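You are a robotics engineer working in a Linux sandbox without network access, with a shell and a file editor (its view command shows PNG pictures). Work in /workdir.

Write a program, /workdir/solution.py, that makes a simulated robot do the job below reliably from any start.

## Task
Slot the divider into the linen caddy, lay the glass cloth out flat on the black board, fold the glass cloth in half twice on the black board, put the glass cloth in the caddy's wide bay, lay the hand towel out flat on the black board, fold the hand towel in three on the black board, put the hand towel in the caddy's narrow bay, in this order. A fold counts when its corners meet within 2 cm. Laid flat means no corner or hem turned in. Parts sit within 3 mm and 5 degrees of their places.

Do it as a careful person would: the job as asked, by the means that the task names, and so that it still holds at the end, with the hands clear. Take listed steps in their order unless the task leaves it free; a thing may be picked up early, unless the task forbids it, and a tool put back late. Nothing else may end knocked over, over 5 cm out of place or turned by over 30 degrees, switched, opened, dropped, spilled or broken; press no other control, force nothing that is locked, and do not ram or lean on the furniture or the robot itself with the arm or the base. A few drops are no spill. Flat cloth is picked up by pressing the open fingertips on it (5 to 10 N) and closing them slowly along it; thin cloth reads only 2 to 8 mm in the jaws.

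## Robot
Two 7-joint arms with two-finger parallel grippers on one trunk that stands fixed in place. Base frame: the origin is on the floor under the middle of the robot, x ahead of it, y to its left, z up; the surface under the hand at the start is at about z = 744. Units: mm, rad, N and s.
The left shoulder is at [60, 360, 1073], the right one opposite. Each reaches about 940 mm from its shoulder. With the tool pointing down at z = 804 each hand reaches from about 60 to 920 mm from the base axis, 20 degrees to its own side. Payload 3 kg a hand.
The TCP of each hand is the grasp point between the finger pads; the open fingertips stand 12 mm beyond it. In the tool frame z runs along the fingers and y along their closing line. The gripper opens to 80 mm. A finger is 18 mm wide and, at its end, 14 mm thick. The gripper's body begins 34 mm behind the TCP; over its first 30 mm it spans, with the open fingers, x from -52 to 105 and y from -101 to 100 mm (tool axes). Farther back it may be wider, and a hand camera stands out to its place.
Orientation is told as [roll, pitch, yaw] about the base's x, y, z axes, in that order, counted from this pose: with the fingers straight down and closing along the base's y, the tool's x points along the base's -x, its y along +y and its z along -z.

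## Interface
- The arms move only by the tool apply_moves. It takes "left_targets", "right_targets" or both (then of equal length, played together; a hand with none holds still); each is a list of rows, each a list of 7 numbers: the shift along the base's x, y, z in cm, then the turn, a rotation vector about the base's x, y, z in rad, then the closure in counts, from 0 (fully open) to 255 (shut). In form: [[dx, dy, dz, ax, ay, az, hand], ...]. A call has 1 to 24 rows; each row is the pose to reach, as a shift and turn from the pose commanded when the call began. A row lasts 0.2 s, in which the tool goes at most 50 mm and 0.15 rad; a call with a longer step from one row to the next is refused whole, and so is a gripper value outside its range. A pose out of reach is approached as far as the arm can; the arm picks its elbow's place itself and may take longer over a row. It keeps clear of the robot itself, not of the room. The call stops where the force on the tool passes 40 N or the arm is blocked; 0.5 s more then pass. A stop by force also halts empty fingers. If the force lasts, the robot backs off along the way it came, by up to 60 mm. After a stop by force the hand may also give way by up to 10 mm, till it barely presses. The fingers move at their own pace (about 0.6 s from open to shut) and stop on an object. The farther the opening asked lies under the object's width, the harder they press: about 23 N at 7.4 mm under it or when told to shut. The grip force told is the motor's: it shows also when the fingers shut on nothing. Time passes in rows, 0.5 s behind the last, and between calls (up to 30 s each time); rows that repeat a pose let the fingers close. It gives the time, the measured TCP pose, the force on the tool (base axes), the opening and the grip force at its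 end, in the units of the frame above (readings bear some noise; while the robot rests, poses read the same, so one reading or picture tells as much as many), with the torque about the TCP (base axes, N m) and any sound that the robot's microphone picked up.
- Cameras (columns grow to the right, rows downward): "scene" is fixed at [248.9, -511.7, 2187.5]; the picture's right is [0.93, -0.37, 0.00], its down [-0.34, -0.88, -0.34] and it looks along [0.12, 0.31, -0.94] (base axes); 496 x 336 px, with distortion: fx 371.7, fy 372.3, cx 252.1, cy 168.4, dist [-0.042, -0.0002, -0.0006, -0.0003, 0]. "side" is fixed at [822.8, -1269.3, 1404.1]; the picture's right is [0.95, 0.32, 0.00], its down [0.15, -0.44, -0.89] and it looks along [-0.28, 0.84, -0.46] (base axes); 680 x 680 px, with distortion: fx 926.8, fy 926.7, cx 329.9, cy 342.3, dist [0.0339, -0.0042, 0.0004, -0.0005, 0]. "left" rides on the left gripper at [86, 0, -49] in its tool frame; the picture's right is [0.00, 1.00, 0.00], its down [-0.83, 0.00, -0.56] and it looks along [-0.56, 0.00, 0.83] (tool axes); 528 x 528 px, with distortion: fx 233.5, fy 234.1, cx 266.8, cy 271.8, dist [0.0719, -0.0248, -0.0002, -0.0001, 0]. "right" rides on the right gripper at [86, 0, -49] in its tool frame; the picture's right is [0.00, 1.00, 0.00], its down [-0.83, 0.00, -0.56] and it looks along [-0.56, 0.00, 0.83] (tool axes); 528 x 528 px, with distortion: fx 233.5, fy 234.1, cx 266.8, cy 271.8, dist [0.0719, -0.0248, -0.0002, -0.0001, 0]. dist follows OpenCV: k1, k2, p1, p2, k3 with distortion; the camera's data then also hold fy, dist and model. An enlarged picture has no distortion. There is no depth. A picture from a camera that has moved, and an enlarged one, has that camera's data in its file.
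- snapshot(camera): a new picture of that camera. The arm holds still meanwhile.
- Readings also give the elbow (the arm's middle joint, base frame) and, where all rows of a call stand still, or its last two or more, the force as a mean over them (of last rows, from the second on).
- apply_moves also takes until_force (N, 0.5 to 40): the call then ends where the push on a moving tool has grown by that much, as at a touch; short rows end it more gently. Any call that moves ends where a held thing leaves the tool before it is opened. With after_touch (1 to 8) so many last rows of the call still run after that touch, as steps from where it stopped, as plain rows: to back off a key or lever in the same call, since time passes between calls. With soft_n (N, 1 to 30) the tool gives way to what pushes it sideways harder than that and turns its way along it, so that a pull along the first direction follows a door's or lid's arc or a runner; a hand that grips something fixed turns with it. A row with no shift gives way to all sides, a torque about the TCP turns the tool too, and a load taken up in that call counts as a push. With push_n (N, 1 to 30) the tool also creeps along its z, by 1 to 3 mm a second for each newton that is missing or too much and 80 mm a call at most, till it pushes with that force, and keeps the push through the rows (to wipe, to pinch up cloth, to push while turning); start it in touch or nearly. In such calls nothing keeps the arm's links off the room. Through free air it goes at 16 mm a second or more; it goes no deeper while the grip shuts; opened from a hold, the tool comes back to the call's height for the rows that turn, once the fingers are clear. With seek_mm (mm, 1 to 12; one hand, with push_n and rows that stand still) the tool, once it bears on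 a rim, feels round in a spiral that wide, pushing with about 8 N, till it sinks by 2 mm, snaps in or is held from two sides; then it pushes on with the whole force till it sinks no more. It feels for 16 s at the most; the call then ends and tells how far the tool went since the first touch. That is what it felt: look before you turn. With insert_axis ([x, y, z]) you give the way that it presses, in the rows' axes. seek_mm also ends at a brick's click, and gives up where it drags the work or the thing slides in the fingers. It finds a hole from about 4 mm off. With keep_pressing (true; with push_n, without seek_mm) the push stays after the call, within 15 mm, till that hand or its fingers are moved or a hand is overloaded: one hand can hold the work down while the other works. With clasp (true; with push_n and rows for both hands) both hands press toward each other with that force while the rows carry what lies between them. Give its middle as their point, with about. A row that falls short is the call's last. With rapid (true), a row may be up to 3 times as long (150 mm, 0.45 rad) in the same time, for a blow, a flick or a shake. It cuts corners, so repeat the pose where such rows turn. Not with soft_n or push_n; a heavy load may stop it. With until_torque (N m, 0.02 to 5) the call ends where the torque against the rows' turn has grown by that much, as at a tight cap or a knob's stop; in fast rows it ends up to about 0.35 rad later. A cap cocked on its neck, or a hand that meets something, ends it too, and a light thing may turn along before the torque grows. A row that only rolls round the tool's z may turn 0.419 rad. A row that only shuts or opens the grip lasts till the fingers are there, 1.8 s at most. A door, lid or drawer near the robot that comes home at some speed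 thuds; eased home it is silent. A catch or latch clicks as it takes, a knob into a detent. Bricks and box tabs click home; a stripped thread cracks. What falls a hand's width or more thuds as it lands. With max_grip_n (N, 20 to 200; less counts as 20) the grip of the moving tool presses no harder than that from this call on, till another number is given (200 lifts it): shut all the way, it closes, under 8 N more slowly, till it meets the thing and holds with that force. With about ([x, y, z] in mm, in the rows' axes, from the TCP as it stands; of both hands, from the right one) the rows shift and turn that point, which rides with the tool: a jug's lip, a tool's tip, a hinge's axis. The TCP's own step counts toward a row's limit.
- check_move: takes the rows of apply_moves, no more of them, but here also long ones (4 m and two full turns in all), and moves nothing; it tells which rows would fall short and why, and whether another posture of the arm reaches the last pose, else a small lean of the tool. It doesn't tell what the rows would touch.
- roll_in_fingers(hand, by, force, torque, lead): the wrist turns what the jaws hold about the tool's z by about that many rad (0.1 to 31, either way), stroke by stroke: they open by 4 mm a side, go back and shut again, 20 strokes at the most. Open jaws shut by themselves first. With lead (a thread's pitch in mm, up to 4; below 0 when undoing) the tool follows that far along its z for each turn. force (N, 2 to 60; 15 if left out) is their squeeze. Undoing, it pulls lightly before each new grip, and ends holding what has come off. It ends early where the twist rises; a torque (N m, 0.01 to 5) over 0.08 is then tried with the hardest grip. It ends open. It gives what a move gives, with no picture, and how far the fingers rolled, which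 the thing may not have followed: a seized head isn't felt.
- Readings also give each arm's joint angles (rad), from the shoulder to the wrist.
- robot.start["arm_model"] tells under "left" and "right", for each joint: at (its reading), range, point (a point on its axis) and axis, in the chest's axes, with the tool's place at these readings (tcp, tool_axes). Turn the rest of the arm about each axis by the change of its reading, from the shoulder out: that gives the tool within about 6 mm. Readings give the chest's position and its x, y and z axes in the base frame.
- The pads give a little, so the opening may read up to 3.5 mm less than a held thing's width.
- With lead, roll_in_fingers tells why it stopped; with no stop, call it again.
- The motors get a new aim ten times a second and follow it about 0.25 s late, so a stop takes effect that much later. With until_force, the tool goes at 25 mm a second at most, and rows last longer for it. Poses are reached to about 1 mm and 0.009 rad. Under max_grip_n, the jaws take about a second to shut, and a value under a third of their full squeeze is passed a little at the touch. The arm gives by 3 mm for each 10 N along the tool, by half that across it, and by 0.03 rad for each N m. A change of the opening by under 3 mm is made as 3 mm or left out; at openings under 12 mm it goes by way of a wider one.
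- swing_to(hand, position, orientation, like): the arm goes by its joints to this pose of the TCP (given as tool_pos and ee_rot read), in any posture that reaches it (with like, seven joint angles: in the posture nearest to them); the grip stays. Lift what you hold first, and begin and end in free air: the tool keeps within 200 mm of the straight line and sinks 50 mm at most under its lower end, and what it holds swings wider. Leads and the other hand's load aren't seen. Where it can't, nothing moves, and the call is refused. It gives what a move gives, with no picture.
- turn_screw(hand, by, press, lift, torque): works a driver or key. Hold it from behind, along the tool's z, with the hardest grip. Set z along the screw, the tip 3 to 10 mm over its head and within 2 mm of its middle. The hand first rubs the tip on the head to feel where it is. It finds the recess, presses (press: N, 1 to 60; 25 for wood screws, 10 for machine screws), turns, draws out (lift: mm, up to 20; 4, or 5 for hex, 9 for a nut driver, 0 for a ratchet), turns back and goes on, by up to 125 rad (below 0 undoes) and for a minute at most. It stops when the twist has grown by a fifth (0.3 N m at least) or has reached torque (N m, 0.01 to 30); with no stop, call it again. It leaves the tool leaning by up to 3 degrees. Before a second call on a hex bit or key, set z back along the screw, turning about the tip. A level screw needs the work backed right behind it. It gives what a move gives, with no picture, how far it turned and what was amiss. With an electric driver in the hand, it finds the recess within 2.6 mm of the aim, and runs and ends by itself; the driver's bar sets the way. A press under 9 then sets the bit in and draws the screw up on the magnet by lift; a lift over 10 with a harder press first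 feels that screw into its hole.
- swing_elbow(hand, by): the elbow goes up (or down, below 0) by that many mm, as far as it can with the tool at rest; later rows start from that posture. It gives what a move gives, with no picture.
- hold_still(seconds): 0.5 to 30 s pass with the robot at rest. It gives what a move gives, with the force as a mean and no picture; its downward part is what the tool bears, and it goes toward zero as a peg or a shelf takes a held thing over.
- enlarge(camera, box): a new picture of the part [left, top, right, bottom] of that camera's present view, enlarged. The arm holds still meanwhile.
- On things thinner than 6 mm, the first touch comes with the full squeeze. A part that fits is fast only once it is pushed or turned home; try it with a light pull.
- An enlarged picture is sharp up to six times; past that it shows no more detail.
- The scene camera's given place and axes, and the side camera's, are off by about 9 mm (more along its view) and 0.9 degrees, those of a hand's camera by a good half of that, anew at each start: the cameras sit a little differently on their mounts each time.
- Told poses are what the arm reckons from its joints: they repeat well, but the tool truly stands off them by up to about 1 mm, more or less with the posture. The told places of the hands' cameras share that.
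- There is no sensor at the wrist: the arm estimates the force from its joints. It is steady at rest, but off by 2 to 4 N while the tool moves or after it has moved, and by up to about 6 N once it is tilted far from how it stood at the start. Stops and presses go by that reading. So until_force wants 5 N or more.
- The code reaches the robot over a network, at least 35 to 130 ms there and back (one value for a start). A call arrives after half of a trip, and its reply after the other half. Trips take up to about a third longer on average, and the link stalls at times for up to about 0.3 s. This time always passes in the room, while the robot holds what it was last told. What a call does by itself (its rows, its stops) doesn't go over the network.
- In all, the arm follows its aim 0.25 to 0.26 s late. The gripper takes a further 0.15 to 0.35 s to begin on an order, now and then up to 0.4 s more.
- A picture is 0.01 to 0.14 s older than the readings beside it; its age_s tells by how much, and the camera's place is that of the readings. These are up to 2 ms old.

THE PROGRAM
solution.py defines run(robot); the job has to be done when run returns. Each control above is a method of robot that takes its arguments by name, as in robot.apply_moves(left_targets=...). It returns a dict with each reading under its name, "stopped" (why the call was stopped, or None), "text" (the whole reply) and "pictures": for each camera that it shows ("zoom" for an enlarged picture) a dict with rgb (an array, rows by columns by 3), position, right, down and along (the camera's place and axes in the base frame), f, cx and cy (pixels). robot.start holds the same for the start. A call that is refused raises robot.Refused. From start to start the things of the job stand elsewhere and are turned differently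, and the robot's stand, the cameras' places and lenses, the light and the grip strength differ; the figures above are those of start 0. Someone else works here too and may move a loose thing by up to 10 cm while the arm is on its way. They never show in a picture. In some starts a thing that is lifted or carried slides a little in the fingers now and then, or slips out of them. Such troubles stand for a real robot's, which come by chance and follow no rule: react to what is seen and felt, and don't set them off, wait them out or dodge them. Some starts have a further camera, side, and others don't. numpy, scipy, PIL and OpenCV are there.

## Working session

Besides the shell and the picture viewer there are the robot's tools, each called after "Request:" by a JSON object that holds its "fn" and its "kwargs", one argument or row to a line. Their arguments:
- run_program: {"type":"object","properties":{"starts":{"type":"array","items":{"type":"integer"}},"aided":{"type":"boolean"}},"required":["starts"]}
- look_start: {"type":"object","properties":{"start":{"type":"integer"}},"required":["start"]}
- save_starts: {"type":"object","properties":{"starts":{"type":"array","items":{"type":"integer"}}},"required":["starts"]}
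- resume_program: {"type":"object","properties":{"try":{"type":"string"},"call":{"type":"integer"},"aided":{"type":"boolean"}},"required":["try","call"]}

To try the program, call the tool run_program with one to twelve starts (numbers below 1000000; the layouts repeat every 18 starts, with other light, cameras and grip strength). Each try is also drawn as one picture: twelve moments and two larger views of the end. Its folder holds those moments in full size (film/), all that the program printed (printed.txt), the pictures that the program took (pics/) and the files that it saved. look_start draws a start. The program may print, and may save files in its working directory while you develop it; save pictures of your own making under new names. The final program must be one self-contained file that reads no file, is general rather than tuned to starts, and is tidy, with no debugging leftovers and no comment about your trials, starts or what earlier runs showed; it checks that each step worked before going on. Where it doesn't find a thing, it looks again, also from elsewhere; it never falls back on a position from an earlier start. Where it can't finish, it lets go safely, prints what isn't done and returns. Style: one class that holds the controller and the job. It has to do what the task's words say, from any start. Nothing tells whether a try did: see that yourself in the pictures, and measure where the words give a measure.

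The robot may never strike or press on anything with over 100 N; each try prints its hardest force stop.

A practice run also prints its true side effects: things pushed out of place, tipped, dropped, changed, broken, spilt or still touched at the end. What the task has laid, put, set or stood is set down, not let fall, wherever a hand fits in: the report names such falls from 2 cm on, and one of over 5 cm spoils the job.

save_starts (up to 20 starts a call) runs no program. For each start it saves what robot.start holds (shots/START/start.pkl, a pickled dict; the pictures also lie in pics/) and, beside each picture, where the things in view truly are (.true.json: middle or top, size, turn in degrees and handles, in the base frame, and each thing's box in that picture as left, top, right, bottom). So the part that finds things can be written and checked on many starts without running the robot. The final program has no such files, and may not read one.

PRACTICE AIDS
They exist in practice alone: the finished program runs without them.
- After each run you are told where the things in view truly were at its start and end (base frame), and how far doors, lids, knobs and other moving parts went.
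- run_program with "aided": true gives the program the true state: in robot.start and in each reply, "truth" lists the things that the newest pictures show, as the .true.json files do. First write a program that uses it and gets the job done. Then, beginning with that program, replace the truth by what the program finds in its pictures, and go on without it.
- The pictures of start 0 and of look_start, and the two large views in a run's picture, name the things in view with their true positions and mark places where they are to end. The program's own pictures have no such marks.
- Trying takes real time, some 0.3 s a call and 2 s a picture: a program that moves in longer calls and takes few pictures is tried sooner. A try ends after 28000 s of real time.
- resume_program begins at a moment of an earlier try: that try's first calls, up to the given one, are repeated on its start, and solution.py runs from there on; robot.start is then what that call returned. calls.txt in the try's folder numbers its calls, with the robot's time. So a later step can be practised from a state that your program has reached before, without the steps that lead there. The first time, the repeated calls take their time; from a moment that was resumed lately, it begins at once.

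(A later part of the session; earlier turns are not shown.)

```bash
cd /workdir && cat src/b1_view.py
```

```text
class Frame(namedtuple("Frame", "middle yaw size")):
    """A level rectangle: its middle, the direction of its first side, and its two side lengths."""

    @property
    def axes(self):
        return np.array([heading(self.yaw), normal_of(heading(self.yaw))])

    def world(self, local):
        return self.middle + np.asarray(local, float) @ self.axes

    def local(self, xy):
        return (np.asarray(xy, float)[..., :2] - self.middle) @ self.axes.T

    def corners(self):
        return self.world(np.array([[-1, -1], [1, -1], [1, 1], [-1, 1]]) * self.size / 2)

    def outside(self, xy):
        """How far points lie outside the rectangle; below 0 inside."""
        return np.max(np.abs(self.local(xy)) - self.size / 2, axis=-1)

    def facing(self, yaw):
        """The same rectangle with the first side nearest to a direction."""
        quarters = round(wrap(yaw - self.yaw) / (np.pi / 2))
        return Frame(self.middle, wrap(self.yaw + quarters * np.pi / 2), self.size[::-1] if quarters % 2 else self.size)

    @staticmethod
    def around(points, yaw=0.0):
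        middle, size, degrees = cv2.minAreaRect(np.asarray(points, np.float32))
        return Frame(np.array(middle), np.radians(degrees), np.array(size)).facing(yaw)


class View:
    """A picture with its camera.

    mount corrects a hand camera's told place (shift and turn, in its own axes); gain scales the colours.
    """

    def __init__(self, picture, mount=None, gain=1.0):
        self.picture, self.on_hand, self.gain = picture, mount is not None, gain
        self.eye = np.array(picture["position"], float)
        self.axes = np.array([picture["right"], picture["down"], picture["along"]], float).T
        if self.on_hand:
            self.eye = self.eye + self.axes @ mount[:3]
            self.axes = self.axes @ turn(mount[3:])
        self.focal = np.array([picture["f"], picture.get("fy") or picture["f"]], float)
        self.centre = np.array([picture["cx"], picture["cy"]], float)
        self.lens = np.zeros(5) if picture.get("dist") is None else np.array(picture["dist"], float)

    @property
    def rgb(self):
        return (self.picture["rgb"] * self.gain).astype(np.float32)

    @property
    def size(self):
        return np.array(self.picture["rgb"].shape[1::-1])

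    def distort(self, ideal):
        k1, k2, p1, p2, k3 = self.lens
        x, y = ideal[..., 0], ideal[..., 1]
        r2 = np.minimum(x * x + y * y, 3.0)
        gain = 1 + r2 * (k1 + r2 * (k2 + r2 * k3))
        return np.stack([x * gain + 2 * p1 * x * y + p2 * (r2 + 2 * x * x),
                         y * gain + p1 * (r2 + 2 * y * y) + 2 * p2 * x * y], -1)

    def ideal(self, xy, z):
        xy = np.asarray(xy, float)
        seen = (xy - self.eye[:2]) @ self.axes[:2] + (np.asarray(z, float) - self.eye[2])[..., None] * self.axes[2]
        return seen[..., :2] / np.maximum(seen[..., 2:], 1.0)

    def pixels(self, xy, z):
        return self.distort(self.ideal(xy, z)) * self.focal + self.centre

    def shows(self, xy, z):
        """Whether points are in the picture, clear of the hand's own fingers."""
        ideal = self.ideal(xy, z)
        pixels = self.distort(ideal) * self.focal + self.centre
        inside = np.all((pixels >= 1) & (pixels <= self.size - 2), axis=-1)
        return inside & (ideal[..., 1] < FINGER_ROW) if self.on_hand else inside

    def on_level(self, pixels, z):
        """Where the rays of pixels meet a height."""
        bent = (np.asarray(pixels, float) - self.centre) / self.focal
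        ideal = bent
        for _ in range(6):
            ideal = ideal + bent - self.distort(ideal)
        rays = ideal @ self.axes[:, :2].T + self.axes[:, 2]
        return self.eye[:2] + rays[..., :2] * ((z - self.eye[2]) / rays[..., 2])[..., None]

    def colours(self, xy, z):
        """The colours at a grid of points."""
        pixels = self.pixels(xy, z).astype(np.float32)
        return cv2.remap(self.rgb, pixels, None, cv2.INTER_LINEAR, borderMode=cv2.BORDER_REPLICATE)


class Plan:
    """A picture redrawn to scale as it falls on a level plane; rows run along x, columns along y."""

    def __init__(self, view, middle, reach, z, step):
        self.step, self.origin = step, np.asarray(middle[:2], float) - reach
        ticks = np.arange(0, 2 * reach, step)
        self.xy = self.origin + np.stack(np.meshgrid(ticks, ticks, indexing="ij"), -1)
        self.seen = view.shows(self.xy, z)
        self.rgb = view.colours(self.xy, z)


def greenness(rgb):
    return (rgb[..., 1] - np.maximum(rgb[..., 0], 0.5 * (rgb[..., 0] + rgb[..., 2]))) / (rgb[..., 1] + 8)


def is_green(rgb):
    return (greenness(rgb) > 0.1) & (rgb[..., 2] < 1.2 * rgb[..., 1])


def is_grey(rgb):
    return (np.ptp(rgb, axis=-1) < 0.3 * rgb.max(axis=-1) + 2) & (greenness(rgb) < 0.06)


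def is_wood(rgb):
    red, green, blue = np.moveaxis(rgb, -1, 0)
    return (red > 1.08 * green) & (green > 1.04 * blue) & (red > 1.25 * blue + 4)


def redness(rgb):
    return (rgb[..., 0] - rgb[..., 1]) / (rgb[..., 0] + 8)


def disc(radius):
    return cv2.getStructuringElement(cv2.MORPH_ELLIPSE, (2 * radius + 1, 2 * radius + 1))


def opened(mask, radius):
    return cv2.morphologyEx(mask.astype(np.uint8), cv2.MORPH_OPEN, disc(radius)) > 0


def closed(mask, radius):
    return cv2.morphologyEx(mask.astype(np.uint8), cv2.MORPH_CLOSE, disc(radius)) > 0


def largest(mask):
    labels, count = ndimage.label(mask)
    return labels == 1 + np.argmax(np.bincount(labels.ravel())[1:]) if count else mask


# How a box-shaped thing stands out: the height of its top, the shade that changes at its edge, and a test
# of the colours just inside and just outside that edge.
Looks = namedtuple("Looks", "top shade parts")
BOARD_LOOKS = Looks(BOARD_Z, lambda c: c[..., 1], lambda inner, outer: is_grey(inner) & is_green(outer))
CADDY_LOOKS = Looks(RIM_Z, lambda c: c[..., 0] - 0.5 * c[..., 2],
                    lambda inner, outer: is_wood(inner) & (inner[..., 0] > 85)
                    & (~is_wood(outer) | (outer[..., 0] < 0.6 * inner[..., 0])))
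DIVIDER_LOOKS = Looks(TABLE_Z + DIVIDER_HEIGHT, lambda c: c[..., 1] - 0.5 * c[..., 0],
                      lambda inner, outer: (redness(inner) > 0.1) & (redness(outer) < 0.05))


def edge_pixels(view, points, outward, z, reach, looks):
    """Look across a straight edge at points along it; returns the pixels at which the shade changes."""
    spans = np.linalg.norm(view.pixels(points + outward, z) - view.pixels(points, z), axis=-1)
    steps = 0.25 / np.maximum(spans, 0.05)
    half = int(np.ceil(reach / steps.min())) + 14
    offsets = steps[:, None] * np.arange(-half, half + 1)
    lines = points[:, None] + offsets[..., None] * outward
    colours, seen = view.colours(lines, z), view.shows(lines, z)
    smooth = ndimage.uniform_filter1d(colours, 5, axis=1)
    fits = looks.parts(smooth[:, :-24], smooth[:, 24:]) & seen[:, :-24] & seen[:, 24:]
    fits &= np.abs(offsets[:, 12:-12]) <= reach
    slope = np.abs(ndimage.gaussian_filter1d(looks.shade(colours), 3.0, axis=1, order=1))
    found = []
    for row in np.flatnonzero(fits.any(axis=1)):
        i = 12 + int(np.argmax(slope[row, 12:-12] * fits[row]))
        before, peak, after = slope[row, i - 1:i + 2]
        if peak > max(before, after):
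            shift = 0.5 * (before - after) / (before - 2 * peak + after)
            found.append(lines[row, i] + shift * steps[row] * outward)
    return view.pixels(np.reshape(found, (-1, 2)), z)


def frame_sides(frame, spacing, inset=6.0):
    """For each side of a rectangle: its axis, its sign, points along it and the way outward."""
    for axis in (0, 1):
        span = max(frame.size[1 - axis] / 2 - inset, 2.0)
        along = np.linspace(-span, span, max(int(2 * span / spacing), 3))
        for sign in (-1, 1):
            outward = sign * frame.axes[axis]
            yield axis, sign, frame.middle + outward * frame.size[axis] / 2 + along[:, None] * frame.axes[1 - axis], outward


def box_edges(view, frame, reach, looks):
    """What a view shows of a box's outline, near a footprint: for each side its pixels, height, axis and sign."""
    for axis, sign, points, outward in frame_sides(frame, 14.0, reach / 2 + 6):
        z = TABLE_Z if (view.eye[:2] - points[0]) @ outward > 0 else looks.top
        points = points[view.shows(points, z)]
        pixels = edge_pixels(view, points, outward, z, reach, looks) if len(points) > 2 else []
        if len(pixels):
            yield pixels, z, axis, sign


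def side_misfit(view, pixels, z, frame, axis, sign):
    """By how many pixels edge points miss a side of a rectangle."""
    points = view.on_level(pixels, z)
    spans = np.linalg.norm(view.pixels(points + frame.axes[axis], z) - view.pixels(points, z), axis=-1)
    return (sign * frame.local(points)[:, axis] - frame.size[axis] / 2) * spans


def fit_box(view, frame, reaches, looks):
    """Shift and turn a box's footprint until it fits a view, seeking its edges within ever smaller reaches.

    Returns the footprint and, for each axis and sign, how many edge points bear that side out.
    """
    def misfits(x):
        return [side_misfit(view, pixels, z, Frame(x[:2], x[2], frame.size), axis, sign) for pixels, z, axis, sign in edges]

    for reach in reaches:
        edges = list(box_edges(view, frame, reach, looks))
        first = np.array([*frame.middle, frame.yaw])
        x = least_squares(lambda x: np.concatenate(misfits(x) + [(x - first) * (0.01, 0.01, 1.0)]), first,
                          loss="soft_l1", f_scale=1.5, x_scale=(1, 1, 0.01)).x
        frame = Frame(x[:2], x[2], frame.size)
    support = np.zeros((2, 2), int)
    for (_, _, axis, sign), misfit in zip(edges, misfits(x)):
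        support[axis, int(sign > 0)] = np.sum(np.abs(misfit) < 3)
    return frame, support


def rough_divider(view, table, caddy):
    """The rough footprint of the long brown thing on the table; None if the view doesn't show it."""
    plan = Plan(view, view.eye, 700, TABLE_Z + DIVIDER_HEIGHT / 2, 2.0)
    toward = view.eye[:2] - plan.xy
    share = DIVIDER_HEIGHT / 2 / (view.eye[2] - RIM_Z)
    free = np.minimum(caddy.outside(plan.xy + share * toward), caddy.outside(plan.xy - share * toward)) > 4
    brown = (redness(plan.rgb) > 0.1) & (redness(plan.rgb) < 0.42) & plan.seen & free & (table.outside(plan.xy) < 0)
    mask = largest(opened(brown, 1))
    if mask.sum() < 300:
        return None
    frame = Frame.around(plan.xy[mask])
    frame = frame.facing(frame.yaw + np.pi / 2 * np.argmax(frame.size))
    return frame if frame.size[0] > 0.5 * DIVIDER_SIZE[0] and frame.size[1] < 100 else None


def slot_side(view, caddy):
    """On which side of the caddy's middle its end walls bear the ribs of the slot."""
    def contrast(side):
        local = np.stack(np.meshgrid((caddy.size[0] / 2 - CADDY_WALL - np.array([3, 5, 7])) * [[1], [-1]],
                                     side * SLOT_OFFSET + np.arange(-17, 18), indexing="ij"), -1)
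        return view.colours(caddy.world(local), RIM_Z - 4)[..., 0].std(axis=1).sum()

    return max((1, -1), key=contrast)


def survey(view):
    """Rough places of the table, the board and the caddy in a wide view; None for what isn't seen."""
    plan = Plan(view, (600, -200), 1100, BOARD_Z, 5.0)
    rgb = cv2.GaussianBlur(plan.rgb, (0, 0), 1.0)
    labels, _ = ndimage.label(opened(is_green(rgb) & plan.seen, 2))
    areas = np.bincount(labels.ravel())
    green = (labels > 0) & (areas[labels] > max(800, 0.15 * areas[1:].max(initial=0)))
    if not green.any():
        return None, None, None
    table = Frame.around(plan.xy[green])
    on_table = plan.seen & (table.outside(plan.xy) < -10)
    dark = rgb.mean(axis=-1) < 1.15 * np.median(rgb[green][:, 1])
    found = []
    for mask in (is_grey(rgb) & dark, is_wood(rgb)):
        mask = largest(opened(closed(mask & on_table, 1), 12))
        found.append(Frame.around(plan.xy[mask], table.yaw) if mask.sum() > 1200 else None)
    return table, *found


def tint_of(views, board):
    """The gains that make the black board neutral in one camera's views."""
    grid = board.world(np.stack(np.meshgrid(*np.outer(board.size, np.linspace(-0.35, 0.35, 30))), -1))
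    colour = np.median(np.vstack([view.colours(grid, BOARD_Z)[view.shows(grid, BOARD_Z)] for view in views]), axis=0)
    return colour.mean() / colour


def calibrate(shots, board, mounts, tints):
    """Fit the board and the hand cameras' mounts to the board's edges in shots of (hand, picture).

    Returns the board, the mounts and the typical misfit in pixels.
    """
    scale = np.array([5.0, 5.0, 5.0, 0.01, 0.01, 0.01])

    def unpack(x):
        return Frame(x[:2], x[2], x[3:5]), {"left": x[5:11] * scale, "right": x[11:17] * scale}

    def misfit(x):
        frame, mount = unpack(x)
        parts = [side_misfit(View(picture, mount[hand]), pixels, z, frame, axis, sign) / 0.4
                 for hand, picture, pixels, z, axis, sign in edges]
        return np.concatenate(parts + [x[5:], (x[:5] - first[:5]) / 100])

    x = first = np.concatenate([board.middle, [board.yaw], board.size, mounts["left"] / scale, mounts["right"] / scale])
    for reach in (70.0, 12.0, 4.0):
        edges = [(hand, picture, *edge) for hand, picture in shots
                 for edge in box_edges(View(picture, mounts[hand], tints[hand]), board, reach, BOARD_LOOKS)]
        x = least_squares(misfit, x, loss="soft_l1" if reach > 20 else "cauchy", f_scale=2.0, x_scale="jac", max_nfev=25).x
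        board, mounts = unpack(x)
    return board, mounts, 0.4 * float(np.median(np.abs(misfit(x))))
```

```bash
cd /workdir && cat src/b2_cloth.py src/c_motion.py
```

```text
def prism_mask(view, frame, low, high):
    """The pixels that a box with this footprint covers."""
    rim = np.vstack([points for _, _, points, _ in frame_sides(frame, 15.0, 0.0)])
    pixels = np.vstack([view.pixels(rim, z) for z in (low, high)])
    hull = cv2.convexHull(np.clip(pixels, -20000, 20000).round().astype(np.int32))
    return cv2.fillConvexPoly(np.zeros(view.size[::-1], np.uint8), hull, 1) > 0


def cloth_likeness(rgb, cloth):
    """For each pixel, above 0 where it has the cloth's colours; the table's green is taken to read 100."""
    red, green, blue = np.moveaxis(rgb, -1, 0)
    if cloth is HAND_TOWEL:
        return (blue - np.maximum(red, green)) / (blue + 12) - 0.2
    scarlet = (red - green - 2 * np.abs(green - blue)) / (red + 12)
    pale = np.minimum((red + green) / 200 - 0.92, 3 * (0.24 - np.ptp(rgb, axis=-1) / (rgb.max(axis=-1) + 1)))
    pale = np.minimum(pale, 3 * (0.12 - greenness(rgb)))
    return np.maximum(np.maximum(scarlet - 0.25, pale), np.minimum(red / 100 - 0.9, scarlet))


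def trace_edge(view, start, end, z, slack):
    """Follow the plainest edge that leads from within slack of one place to within slack of another.

    Returns its points, 3 mm apart, and for each whether an edge shows there.
    """
    along = unit(end - start)
    runs, offsets = np.arange(0, np.linalg.norm(end - start)), np.arange(-45.0, 46.0)
    grid = start + runs[:, None, None] * along + offsets[:, None] * normal_of(along)
    slope = np.abs(ndimage.gaussian_filter(np.log(view.colours(grid, z)[..., 2] + 8), (2.0, 1.0), order=(0, 1)))[::3]
    cost = -np.minimum(slope / 0.03, 1) - 0.3 * np.minimum(slope / 0.2, 1)
    cost[[0, -1]] += 1000 * (np.abs(offsets) > slack)
    total, steps = cost[0], []
    for row in cost[1:]:
        options = np.stack([np.r_[np.inf, total[:-1]] + 0.12, total, np.r_[total[1:], np.inf] + 0.12])
        steps.append(options.argmin(axis=0) - 1)
        total = options.min(axis=0) + row
    path = [int(np.argmin(total))]
    for step in steps[::-1]:
        path.append(path[-1] + step[path[-1]])
    cells = np.arange(len(path)), path[::-1]
    return grid[::3][cells], slope[cells] > 0.018


class Outline:
    """The outline of a lying cloth, anticlockwise in steps of 1 mm."""

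    def __init__(self, view, points, whole):
        area = cv2.contourArea(points.astype(np.float32), oriented=True)
        loop = np.vstack([points, points[:1]])[::1 if area > 0 else -1]
        run = np.concatenate([[0], np.cumsum(np.linalg.norm(np.diff(loop, axis=0), axis=1))])
        self.points = np.stack([np.interp(np.arange(0, run[-1]), run, loop[:, k]) for k in (0, 1)], -1)
        self.view, self.area, self.whole = view, abs(area), whole
        moments = cv2.moments(self.points.astype(np.float32))
        self.middle = np.array([moments["m10"], moments["m01"]]) / moments["m00"]

    @staticmethod
    def find(view, cloth, table, caddy):
        """The cloth's outline on the table, outside the caddy; None if the view doesn't show it."""
        likeness = cloth_likeness(cv2.GaussianBlur(view.rgb, (0, 0), 0.7), cloth)
        allowed = prism_mask(view, table._replace(size=table.size - 10), TABLE_Z, TABLE_Z)
        allowed &= ~prism_mask(view, caddy._replace(size=caddy.size + 6), TABLE_Z, RIM_Z)
        height, width = allowed.shape
        last_row = min(view.centre[1] + FINGER_ROW * view.focal[1], height) if view.on_hand else height
        allowed[int(last_row):] = False
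        likeness = cv2.resize(np.where(allowed, likeness, -0.3).astype(np.float32), None, fx=2, fy=2)
        mask = largest(opened(ndimage.binary_fill_holes(closed(opened(likeness > 0, 1), 3)), 2))
        if mask.sum() < 300:
            return None
        contour = max(cv2.findContours(mask.astype(np.uint8), cv2.RETR_EXTERNAL, cv2.CHAIN_APPROX_NONE)[0], key=len)
        pixels = ndimage.gaussian_filter1d(contour[:, 0] / 2 - 0.25, 1.5, axis=0, mode="wrap")
        whole = bool(np.all((pixels > 2) & (pixels < (width - 3, last_row - 3))))
        outline = Outline(view, view.on_level(pixels, BOARD_Z + cloth.layer), whole)
        return outline if outline.area > 5000 else None

    def edge(self, index, way, length):
        """The line that fits the outline on one side of a point: a point, its direction, the worst misfit."""
        part = self.points[(index + way * np.arange(length // 5, length)) % len(self.points)]
        middle = part.mean(axis=0)
        along = np.linalg.svd(part - middle, full_matrices=False)[2][0]
        along = along * np.sign(along @ (part[-1] - part[0]))
        return middle, along, float(np.abs((part - middle) @ normal_of(along)).max())

    def wedge(self, index, length):
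        """The wedge of two lines at a point: its apex, directions, angle and how far the outline falls short of it."""
        (first, one, rough_one), (second, two, rough_two) = self.edge(index, -1, length), self.edge(index, 1, length)
        angle = float(np.arccos(np.clip(one @ two, -1, 1)))
        if not 0.7 < angle < 2.3:
            return self.points[index], (one, two), angle, np.inf
        apex = first + one * np.linalg.solve(np.array([one, -two]).T, second - first)[0]
        return apex, (one, two), angle, max(np.linalg.norm(self.points - apex, axis=1).min(), 1.5 * rough_one, 1.5 * rough_two)

    def tips(self):
        """The outline's points; an open corner is sharp and square, between straight hems."""
        def bend(span):
            back, ahead = self.points - np.roll(self.points, span, 0), np.roll(self.points, -span, 0) - self.points
            return wrap(np.arctan2(*ahead.T[::-1]) - np.arctan2(*back.T[::-1]))

        sharp = bend(6) + bend(14) + bend(30)
        tips = []
        for index in np.flatnonzero((sharp == ndimage.maximum_filter1d(sharp, 51, mode="wrap")) & (sharp > 1.8)):
            apex, edges, angle, blunt = self.wedge(index, 28)
            wide = [unit(self.points[(index + way * 50) % len(self.points)] - self.points[index]) for way in (-1, 1)]
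            spread = float(np.arccos(np.clip(wide[0] @ wide[1], -1, 1)))
            square = float(np.exp(-((angle - np.pi / 2) / 0.3) ** 2 - ((spread - np.pi / 2) / 0.3) ** 2
                                  - (max(blunt - 1.8, 0) / 1.5) ** 2))
            tips.append(Tip(apex, edges, spread, square) if square > 0.4 else Tip(self.points[index], wide, spread, square))
        return tips

    def span(self, xy, way, reach=60):
        """From where to where the cloth extends along a line through a point in it, over a finger's width."""
        offsets = self.points - xy
        along = (offsets @ way)[(np.abs(offsets @ normal_of(way)) < 10) & (np.abs(offsets @ way) < reach)]
        if (along < 0).sum() < 16 or (along > 0).sum() < 16:
            return -reach, reach
        return along.min(), along.max()

    def corners(self, yaw):
        """The four corners of a roughly oblong cloth, in the order of a Frame's, and how blunt the worst is."""
        frame = Frame.around(self.points, yaw)
        corners, worst = [], 0.0
        for way in Frame(np.zeros(2), frame.yaw, np.ones(2)).corners():
            index = int(np.argmax(self.points @ way))
            apex = self.wedge(index, 55)[0]
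            blunt = np.linalg.norm(self.points - apex, axis=1).min()
            corners.append(apex if blunt < 25 else self.points[index])
            worst = max(worst, blunt)
        return np.array(corners), float(worst)

    def strays(self, corners):
        """How far the outline strays from the straight lines between corners."""
        ring = corners.astype(np.float32)
        return max(abs(cv2.pointPolygonTest(ring, (float(x), float(y)), True)) for x, y in self.points[::4])


def side_lengths(corners):
    return np.linalg.norm(np.roll(corners, -1, axis=0) - corners, axis=1)

class LinenJob:
    """The controller and the job."""

    def __init__(self, robot):
        self.robot = robot
        self.state = robot.start
        chest = np.array(robot.start["chest position"])
        self.shoulder = {h: chest + robot.start["arm_model"][h]["point"][0] for h in HANDS}
        self.opening = {h: 80.0 for h in HANDS}
        self.sunk = {h: 0.0 for h in HANDS}
        self.mount = {h: np.zeros(6) for h in HANDS}
        self.tint = {}
        self.table = self.board = self.caddy = self.slot = self.heap = None

    # ------------------------------------------------------------------ arm geometry

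    def tcp(self, hand):
        return np.array(self.state[hand + "_tool_pos"], float)

    def axes(self, hand):
        return Rotation.from_euler("xyz", self.state[hand + "_ee_rot"]).as_matrix() @ TOOL_DOWN

    def width(self, hand):
        return float(self.state[hand + "_width"])

    def force(self, hand):
        return np.array(self.state[hand + "_force"], float)

    def bearing(self, hand, at):
        return angle_of(np.asarray(at)[:2] - self.shoulder[hand][:2])

    def pose(self, hand):
        """The present pose, with the yaw counted within the wrist's range."""
        at, axes = self.tcp(hand), self.axes(hand)
        cross = np.cross(-UP, axes[:, 2])
        lean = unit(cross) * np.arctan2(np.linalg.norm(cross), -axes[2, 2])
        yaw = angle_of((turn(-lean) @ axes @ TOOL_DOWN)[:, 0])
        middle = self.bearing(hand, at) + SIDE[hand] * np.mean(YAW_RANGE)
        return Pose(at, middle + wrap(yaw - middle), self.opening[hand], lean)

    def yaws(self, hand, at, yaw, period=np.pi):
        """Those of the equivalent yaws that the wrist can take at a place."""
        bearing = self.bearing(hand, at)
        options = bearing + wrap(yaw - bearing, period) + period * np.arange(-2, 3)
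        return [y for y in options if YAW_RANGE[0] <= SIDE[hand] * (y - bearing) <= YAW_RANGE[1]]

    def needed_lean(self, hand, at):
        """The least outward lean of the fingers with which a place is reached; None if there is none."""
        offset = np.asarray(at) - self.shoulder[hand]
        tilt = np.linspace(-0.7, 1.3, 401)
        out = np.hypot(*offset[:2]) - HAND_LENGTH * np.sin(tilt) - WRIST_OFFSET * np.cos(tilt)
        up = offset[2] + HAND_LENGTH * np.cos(tilt) - WRIST_OFFSET * np.sin(tilt)
        span = np.hypot(out, up)
        fits = tilt[(span <= WRIST_FAR) & (span >= WRIST_NEAR) & (out >= WRIST_OUT)]
        return float(fits[np.argmin(np.abs(fits))]) if len(fits) else None

    def lean_for(self, hand, at):
        tilt = self.needed_lean(hand, at)
        if tilt is None:
            raise Trouble("a place is out of the %s hand's reach" % hand)
        return lean_toward(heading(self.bearing(hand, at)) * tilt)

    def wrist(self, hand, at, along):
        """Where the wrist is, from the shoulder, with the TCP at a place and the fingers along a direction."""
        offset = at - HAND_LENGTH * along - self.shoulder[hand]
        return offset - WRIST_OFFSET * unit(offset - (offset @ along) * along)

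    def reaches(self, hand, pose):
        wrist = self.wrist(hand, pose.at, tool_axes(pose.yaw, pose.lean)[:, 2])
        twist = SIDE[hand] * (pose.yaw - self.bearing(hand, pose.at))
        return (WRIST_NEAR <= np.linalg.norm(wrist) <= WRIST_FAR and np.hypot(*wrist[:2]) >= WRIST_OUT
                and YAW_RANGE[0] <= twist <= YAW_RANGE[1])

    def clears(self, pose):
        """Whether gripper and camera keep off the table and the caddy in a pose."""
        under = pose.at + UNDERSIDE @ tool_axes(pose.yaw, pose.lean).T
        return bool(np.all(under[:, 2] > np.where(self.caddy.outside(under) < 6, RIM_Z + 1.5, BOARD_Z + 9)))

    def fitted(self, hand, point, yaw, lean, axis):
        """The pose with the fingertips at a point that leans about an axis no further than it must; or None."""
        for tilt in np.outer(np.arange(33) * 0.04, (1, -1)).ravel()[1:]:
            leaning = lean + tilt * axis
            pose = Pose(point - FINGERTIP * tool_axes(yaw, leaning)[:, 2], yaw, None, leaning)
            if self.reaches(hand, pose) and self.clears(pose):
                return pose
        return None

    def stance(self, points, yaws, level=False):
        """Poses that bring the fingertips of one hand or both to points; None if there are none.

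        Hands that come close lean apart. With level, both fingertips of a hand stay at one height.
        """
        for splay in np.arange(5) * 0.08:
            poses = {}
            for hand, point in points.items():
                lean = lean_toward(splay * unit(points.get(OTHER[hand], point) - point))
                axis = lean_toward(heading(yaws[hand] if level else self.bearing(hand, point)))
                poses[hand] = self.fitted(hand, point, yaws[hand], (lean @ axis) * axis if level else lean, axis)
                if poses[hand] is None:
                    return None
            if len(poses) == 1 or self.arm_gap(poses) > ARM_GAP:
                return poses
        return None

    def arm_spheres(self, hand, pose):
        """Spheres (x, y, z, radius) that cover forearm, wrist, gripper and camera in a pose."""
        lean = self.lean_for(hand, pose.at) if pose.lean is None else pose.lean
        axes, shoulder = tool_axes(pose.yaw, lean), self.shoulder[hand]
        wrist = self.wrist(hand, pose.at, axes[:, 2])
        span, ahead = np.linalg.norm(wrist), unit(wrist)
        foot = (UPPER_ARM ** 2 - FOREARM ** 2 + span ** 2) / (2 * span)
        elbow = foot * ahead + np.sqrt(max(UPPER_ARM ** 2 - foot ** 2, 0)) * unit(UP - ahead[2] * ahead)
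        plate = at_height(unit(normal_of(ahead)), 0.0)
        links = [[*(shoulder + wrist + t * (elbow - wrist) + aside * plate), radius]
                 for t, aside, radius in ((0, 0, 58), (0, 80, 50), (0.17, 75, 48), (0.35, 55, 48), (0.45, 0, 60),
                                          (0.63, 0, 65), (0.8, 0, 80), (1, 0, 100))]
        return np.vstack([links, np.c_[pose.at + HAND_SPHERES[:, :3] @ axes.T, HAND_SPHERES[:, 3]]])

    def arm_gap(self, poses):
        """The clearance between the two arms in these poses."""
        a, b = (self.arm_spheres(hand, poses[hand]) for hand in HANDS)
        return float((np.linalg.norm(a[:, None, :3] - b[None, :, :3], axis=2) - a[:, None, 3] - b[None, :, 3]).min())

    # ------------------------------------------------------------------ moving

    def apply(self, rows, **options):
        """Play rows of (TCP, tool axes, opening) for one hand or both."""
        for hand, poses in rows.items():
            axes = self.axes(hand)
            origin = self.tcp(hand) + self.sunk[hand] * axes[:, 2]
            options[hand + "_targets"] = [
                [*((at - origin) / 10).tolist(), *turn_between(axes, aim).tolist(), int(round(255 * (1 - gap / 80)))]
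                for at, aim, gap in poses]
        self.state = self.robot.apply_moves(**options)
        for hand, poses in rows.items():
            self.opening[hand] = poses[-1][2]
            self.sunk[hand] = 0.0 if self.state["stopped"] else GIVE * options.get("push_n", 0.0)
        return self.state["stopped"]

    def leg(self, hand, start, end, count):
        """Rows that lead from one pose to the next."""
        rest = start.lean - self.lean_for(hand, start.at) if end.lean is None else None
        rows = []
        for t in np.arange(count + 1) / count:
            at = start.at + t * (end.at - start.at)
            if end.lean is None:
                lean = self.lean_for(hand, at) + (1 - t) * rest
            else:
                lean = start.lean + t * (end.lean - start.lean)
            rows.append((at, tool_axes(start.yaw + t * (end.yaw - start.yaw), lean), end.opening))
        return rows, end._replace(lean=lean)

    def move(self, stages, pace=44.0, **options):
        """Lead hands through stages of {hand: pose}, at so many mm a row. Returns why it stopped, if it did."""
        rapid = pace > 46
        turn_pace = 0.36 if rapid else 0.135
        now = {hand: self.pose(hand) for hand in stages[0]}
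        rows = {hand: [] for hand in now}
        for stage in stages:
            goals = {hand: Pose(now[hand].at if goal.at is None else np.asarray(goal.at, float),
                                now[hand].yaw if goal.yaw is None else goal.yaw,
                                now[hand].opening if goal.opening is None else goal.opening, goal.lean)
                     for hand, goal in stage.items()}
            count = max(1, *(int(np.ceil(np.linalg.norm(goals[h].at - now[h].at) / pace)) for h in now))
            while True:
                legs = {hand: self.leg(hand, now[hand], goals[hand], count) for hand in now}
                widest = max(np.linalg.norm(turn_between(a[1], b[1]))
                             for part, _ in legs.values() for a, b in zip(part, part[1:]))
                if widest <= turn_pace:
                    break
                count = max(count + 1, int(count * widest / turn_pace))
            for hand, (part, now[hand]) in legs.items():
                rows[hand] += part[1:]
        if rapid:
            options["rapid"] = True
        for first in range(0, len(rows[next(iter(now))]), 24):
            part = {hand: rows[hand][first:first + 24] for hand in now}
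            stopped = self.apply(part, **options)
            if stopped:
                return stopped
            if any(np.linalg.norm(self.tcp(hand) - part[hand][-1][0]) > 12 for hand in now):
                return "fell short"
        return None

    def go(self, stages, pace=44.0):
        """A move that has to arrive."""
        stopped = self.move(stages, pace)
        if stopped:
            raise Trouble("a move ended early: %s" % stopped)

    def grip(self, hands, openings, **options):
        """Work the fingers where the hands stand."""
        return self.apply({hand: [(self.tcp(hand) + self.sunk[hand] * self.axes(hand)[:, 2], self.axes(hand), gap)
                                  for gap in openings] for hand in hands}, **options)

    def rest_pose(self, hand):
        at = at_height(self.shoulder[hand][:2] + 400 * heading(0.75 * SIDE[hand]), 1080)
        return Pose(at, 0.0, 80.0, np.zeros(3))

    def camera_pose(self, hand, eye, yaw, tilt):
        """The pose that puts a hand's camera at a place, the fingers tilted back under it by an angle."""
        lean = lean_toward(-heading(yaw) * tilt)
        return Pose(eye - tool_axes(yaw, lean) @ CAMERA_MOUNT, yaw, 80.0, lean)

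    def route_gap(self, stages):
        """The least clearance between the arms on the way through pairs of poses."""
        return min(self.arm_gap({h: Pose(*(p + t * (q - p) for p, q in zip(a[h], b[h]))) for h in HANDS})
                   for a, b in zip(stages, stages[1:]) for t in np.linspace(0, 1, 10))

    def travel(self, goals):
        """Take empty hands to poses by way of free air; a hand without one is parked."""
        def shifted(poses, apart):
            across = at_height(unit((poses["left"].at - poses["right"].at)[:2]), 0.0)
            moved = {}
            for hand, pose in poses.items():
                pose = pose._replace(at=at_height(pose.at, max(pose.at[2], TRAVEL_Z)))
                aside = pose._replace(at=pose.at + SIDE[hand] * apart * across)
                moved[hand] = aside if self.reaches(hand, aside) else pose
            return moved

        def parked(hand, pose):
            rest = self.rest_pose(hand)
            return rest._replace(yaw=self.bearing(hand, rest.at) + pose.yaw - self.bearing(hand, pose.at))

        goals = {hand: goals.get(hand) or self.rest_pose(hand) for hand in HANDS}
        now = {hand: self.pose(hand) for hand in HANDS}
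        first, last, out, back = shifted(now, 0), shifted(goals, 0), shifted(now, 90), shifted(goals, 90)
        detours = [[], [back], [out], [out, back]] + [[{**first, h: back[h]}, back] for h in HANDS]
        detours.append([out] + [{h: parked(h, poses[h]) for h in HANDS} for poses in (now, goals)] + [back])
        wanted = min(50, self.arm_gap(first) - 3, self.arm_gap(last) - 3)
        detour = next((d for d in detours if self.route_gap([first, *d, last]) > wanted), detours[-1])
        stages = [first] * int(min(p.at[2] for p in now.values()) < TRAVEL_Z - 30) + detour + [last]
        stages += [goals] * int(min(p.at[2] for p in goals.values()) < TRAVEL_Z)
        self.go(stages, 100.0)

    def untwist(self):
        """Bring back up an elbow that has swung aside, as the clearance between the arms counts on that."""
        for hand in HANDS:
            pose, angles = self.pose(hand), self.state[hand + "_joint angles"]
            ahead = unit(self.wrist(hand, pose.at, self.axes(hand)[:, 2])[:2])
            elbow = self.state[hand + "_elbow"] - self.shoulder[hand]
            if abs(elbow[:2] @ normal_of(ahead)) > 110 or abs(angles[2]) > 1.0:
                base = -SIDE[hand] * angle_of(ahead)
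                like = [base, np.arctan2(elbow[:2] @ ahead, elbow[2]) - 0.255, 0.0, angles[3], 0.0, angles[5],
                        base + SIDE[hand] * pose.yaw]
                self.log("untwist", hand, elbow[:2] @ normal_of(ahead), angles)
                try:
                    self.state = self.robot.swing_to(hand=hand, position=pose.at.tolist(), like=[float(a) for a in like],
                                                     orientation=list(self.state[hand + "_ee_rot"]))
                except self.robot.Refused:
                    continue
                self.log("untwisted", self.state[hand + "_joint angles"])
```

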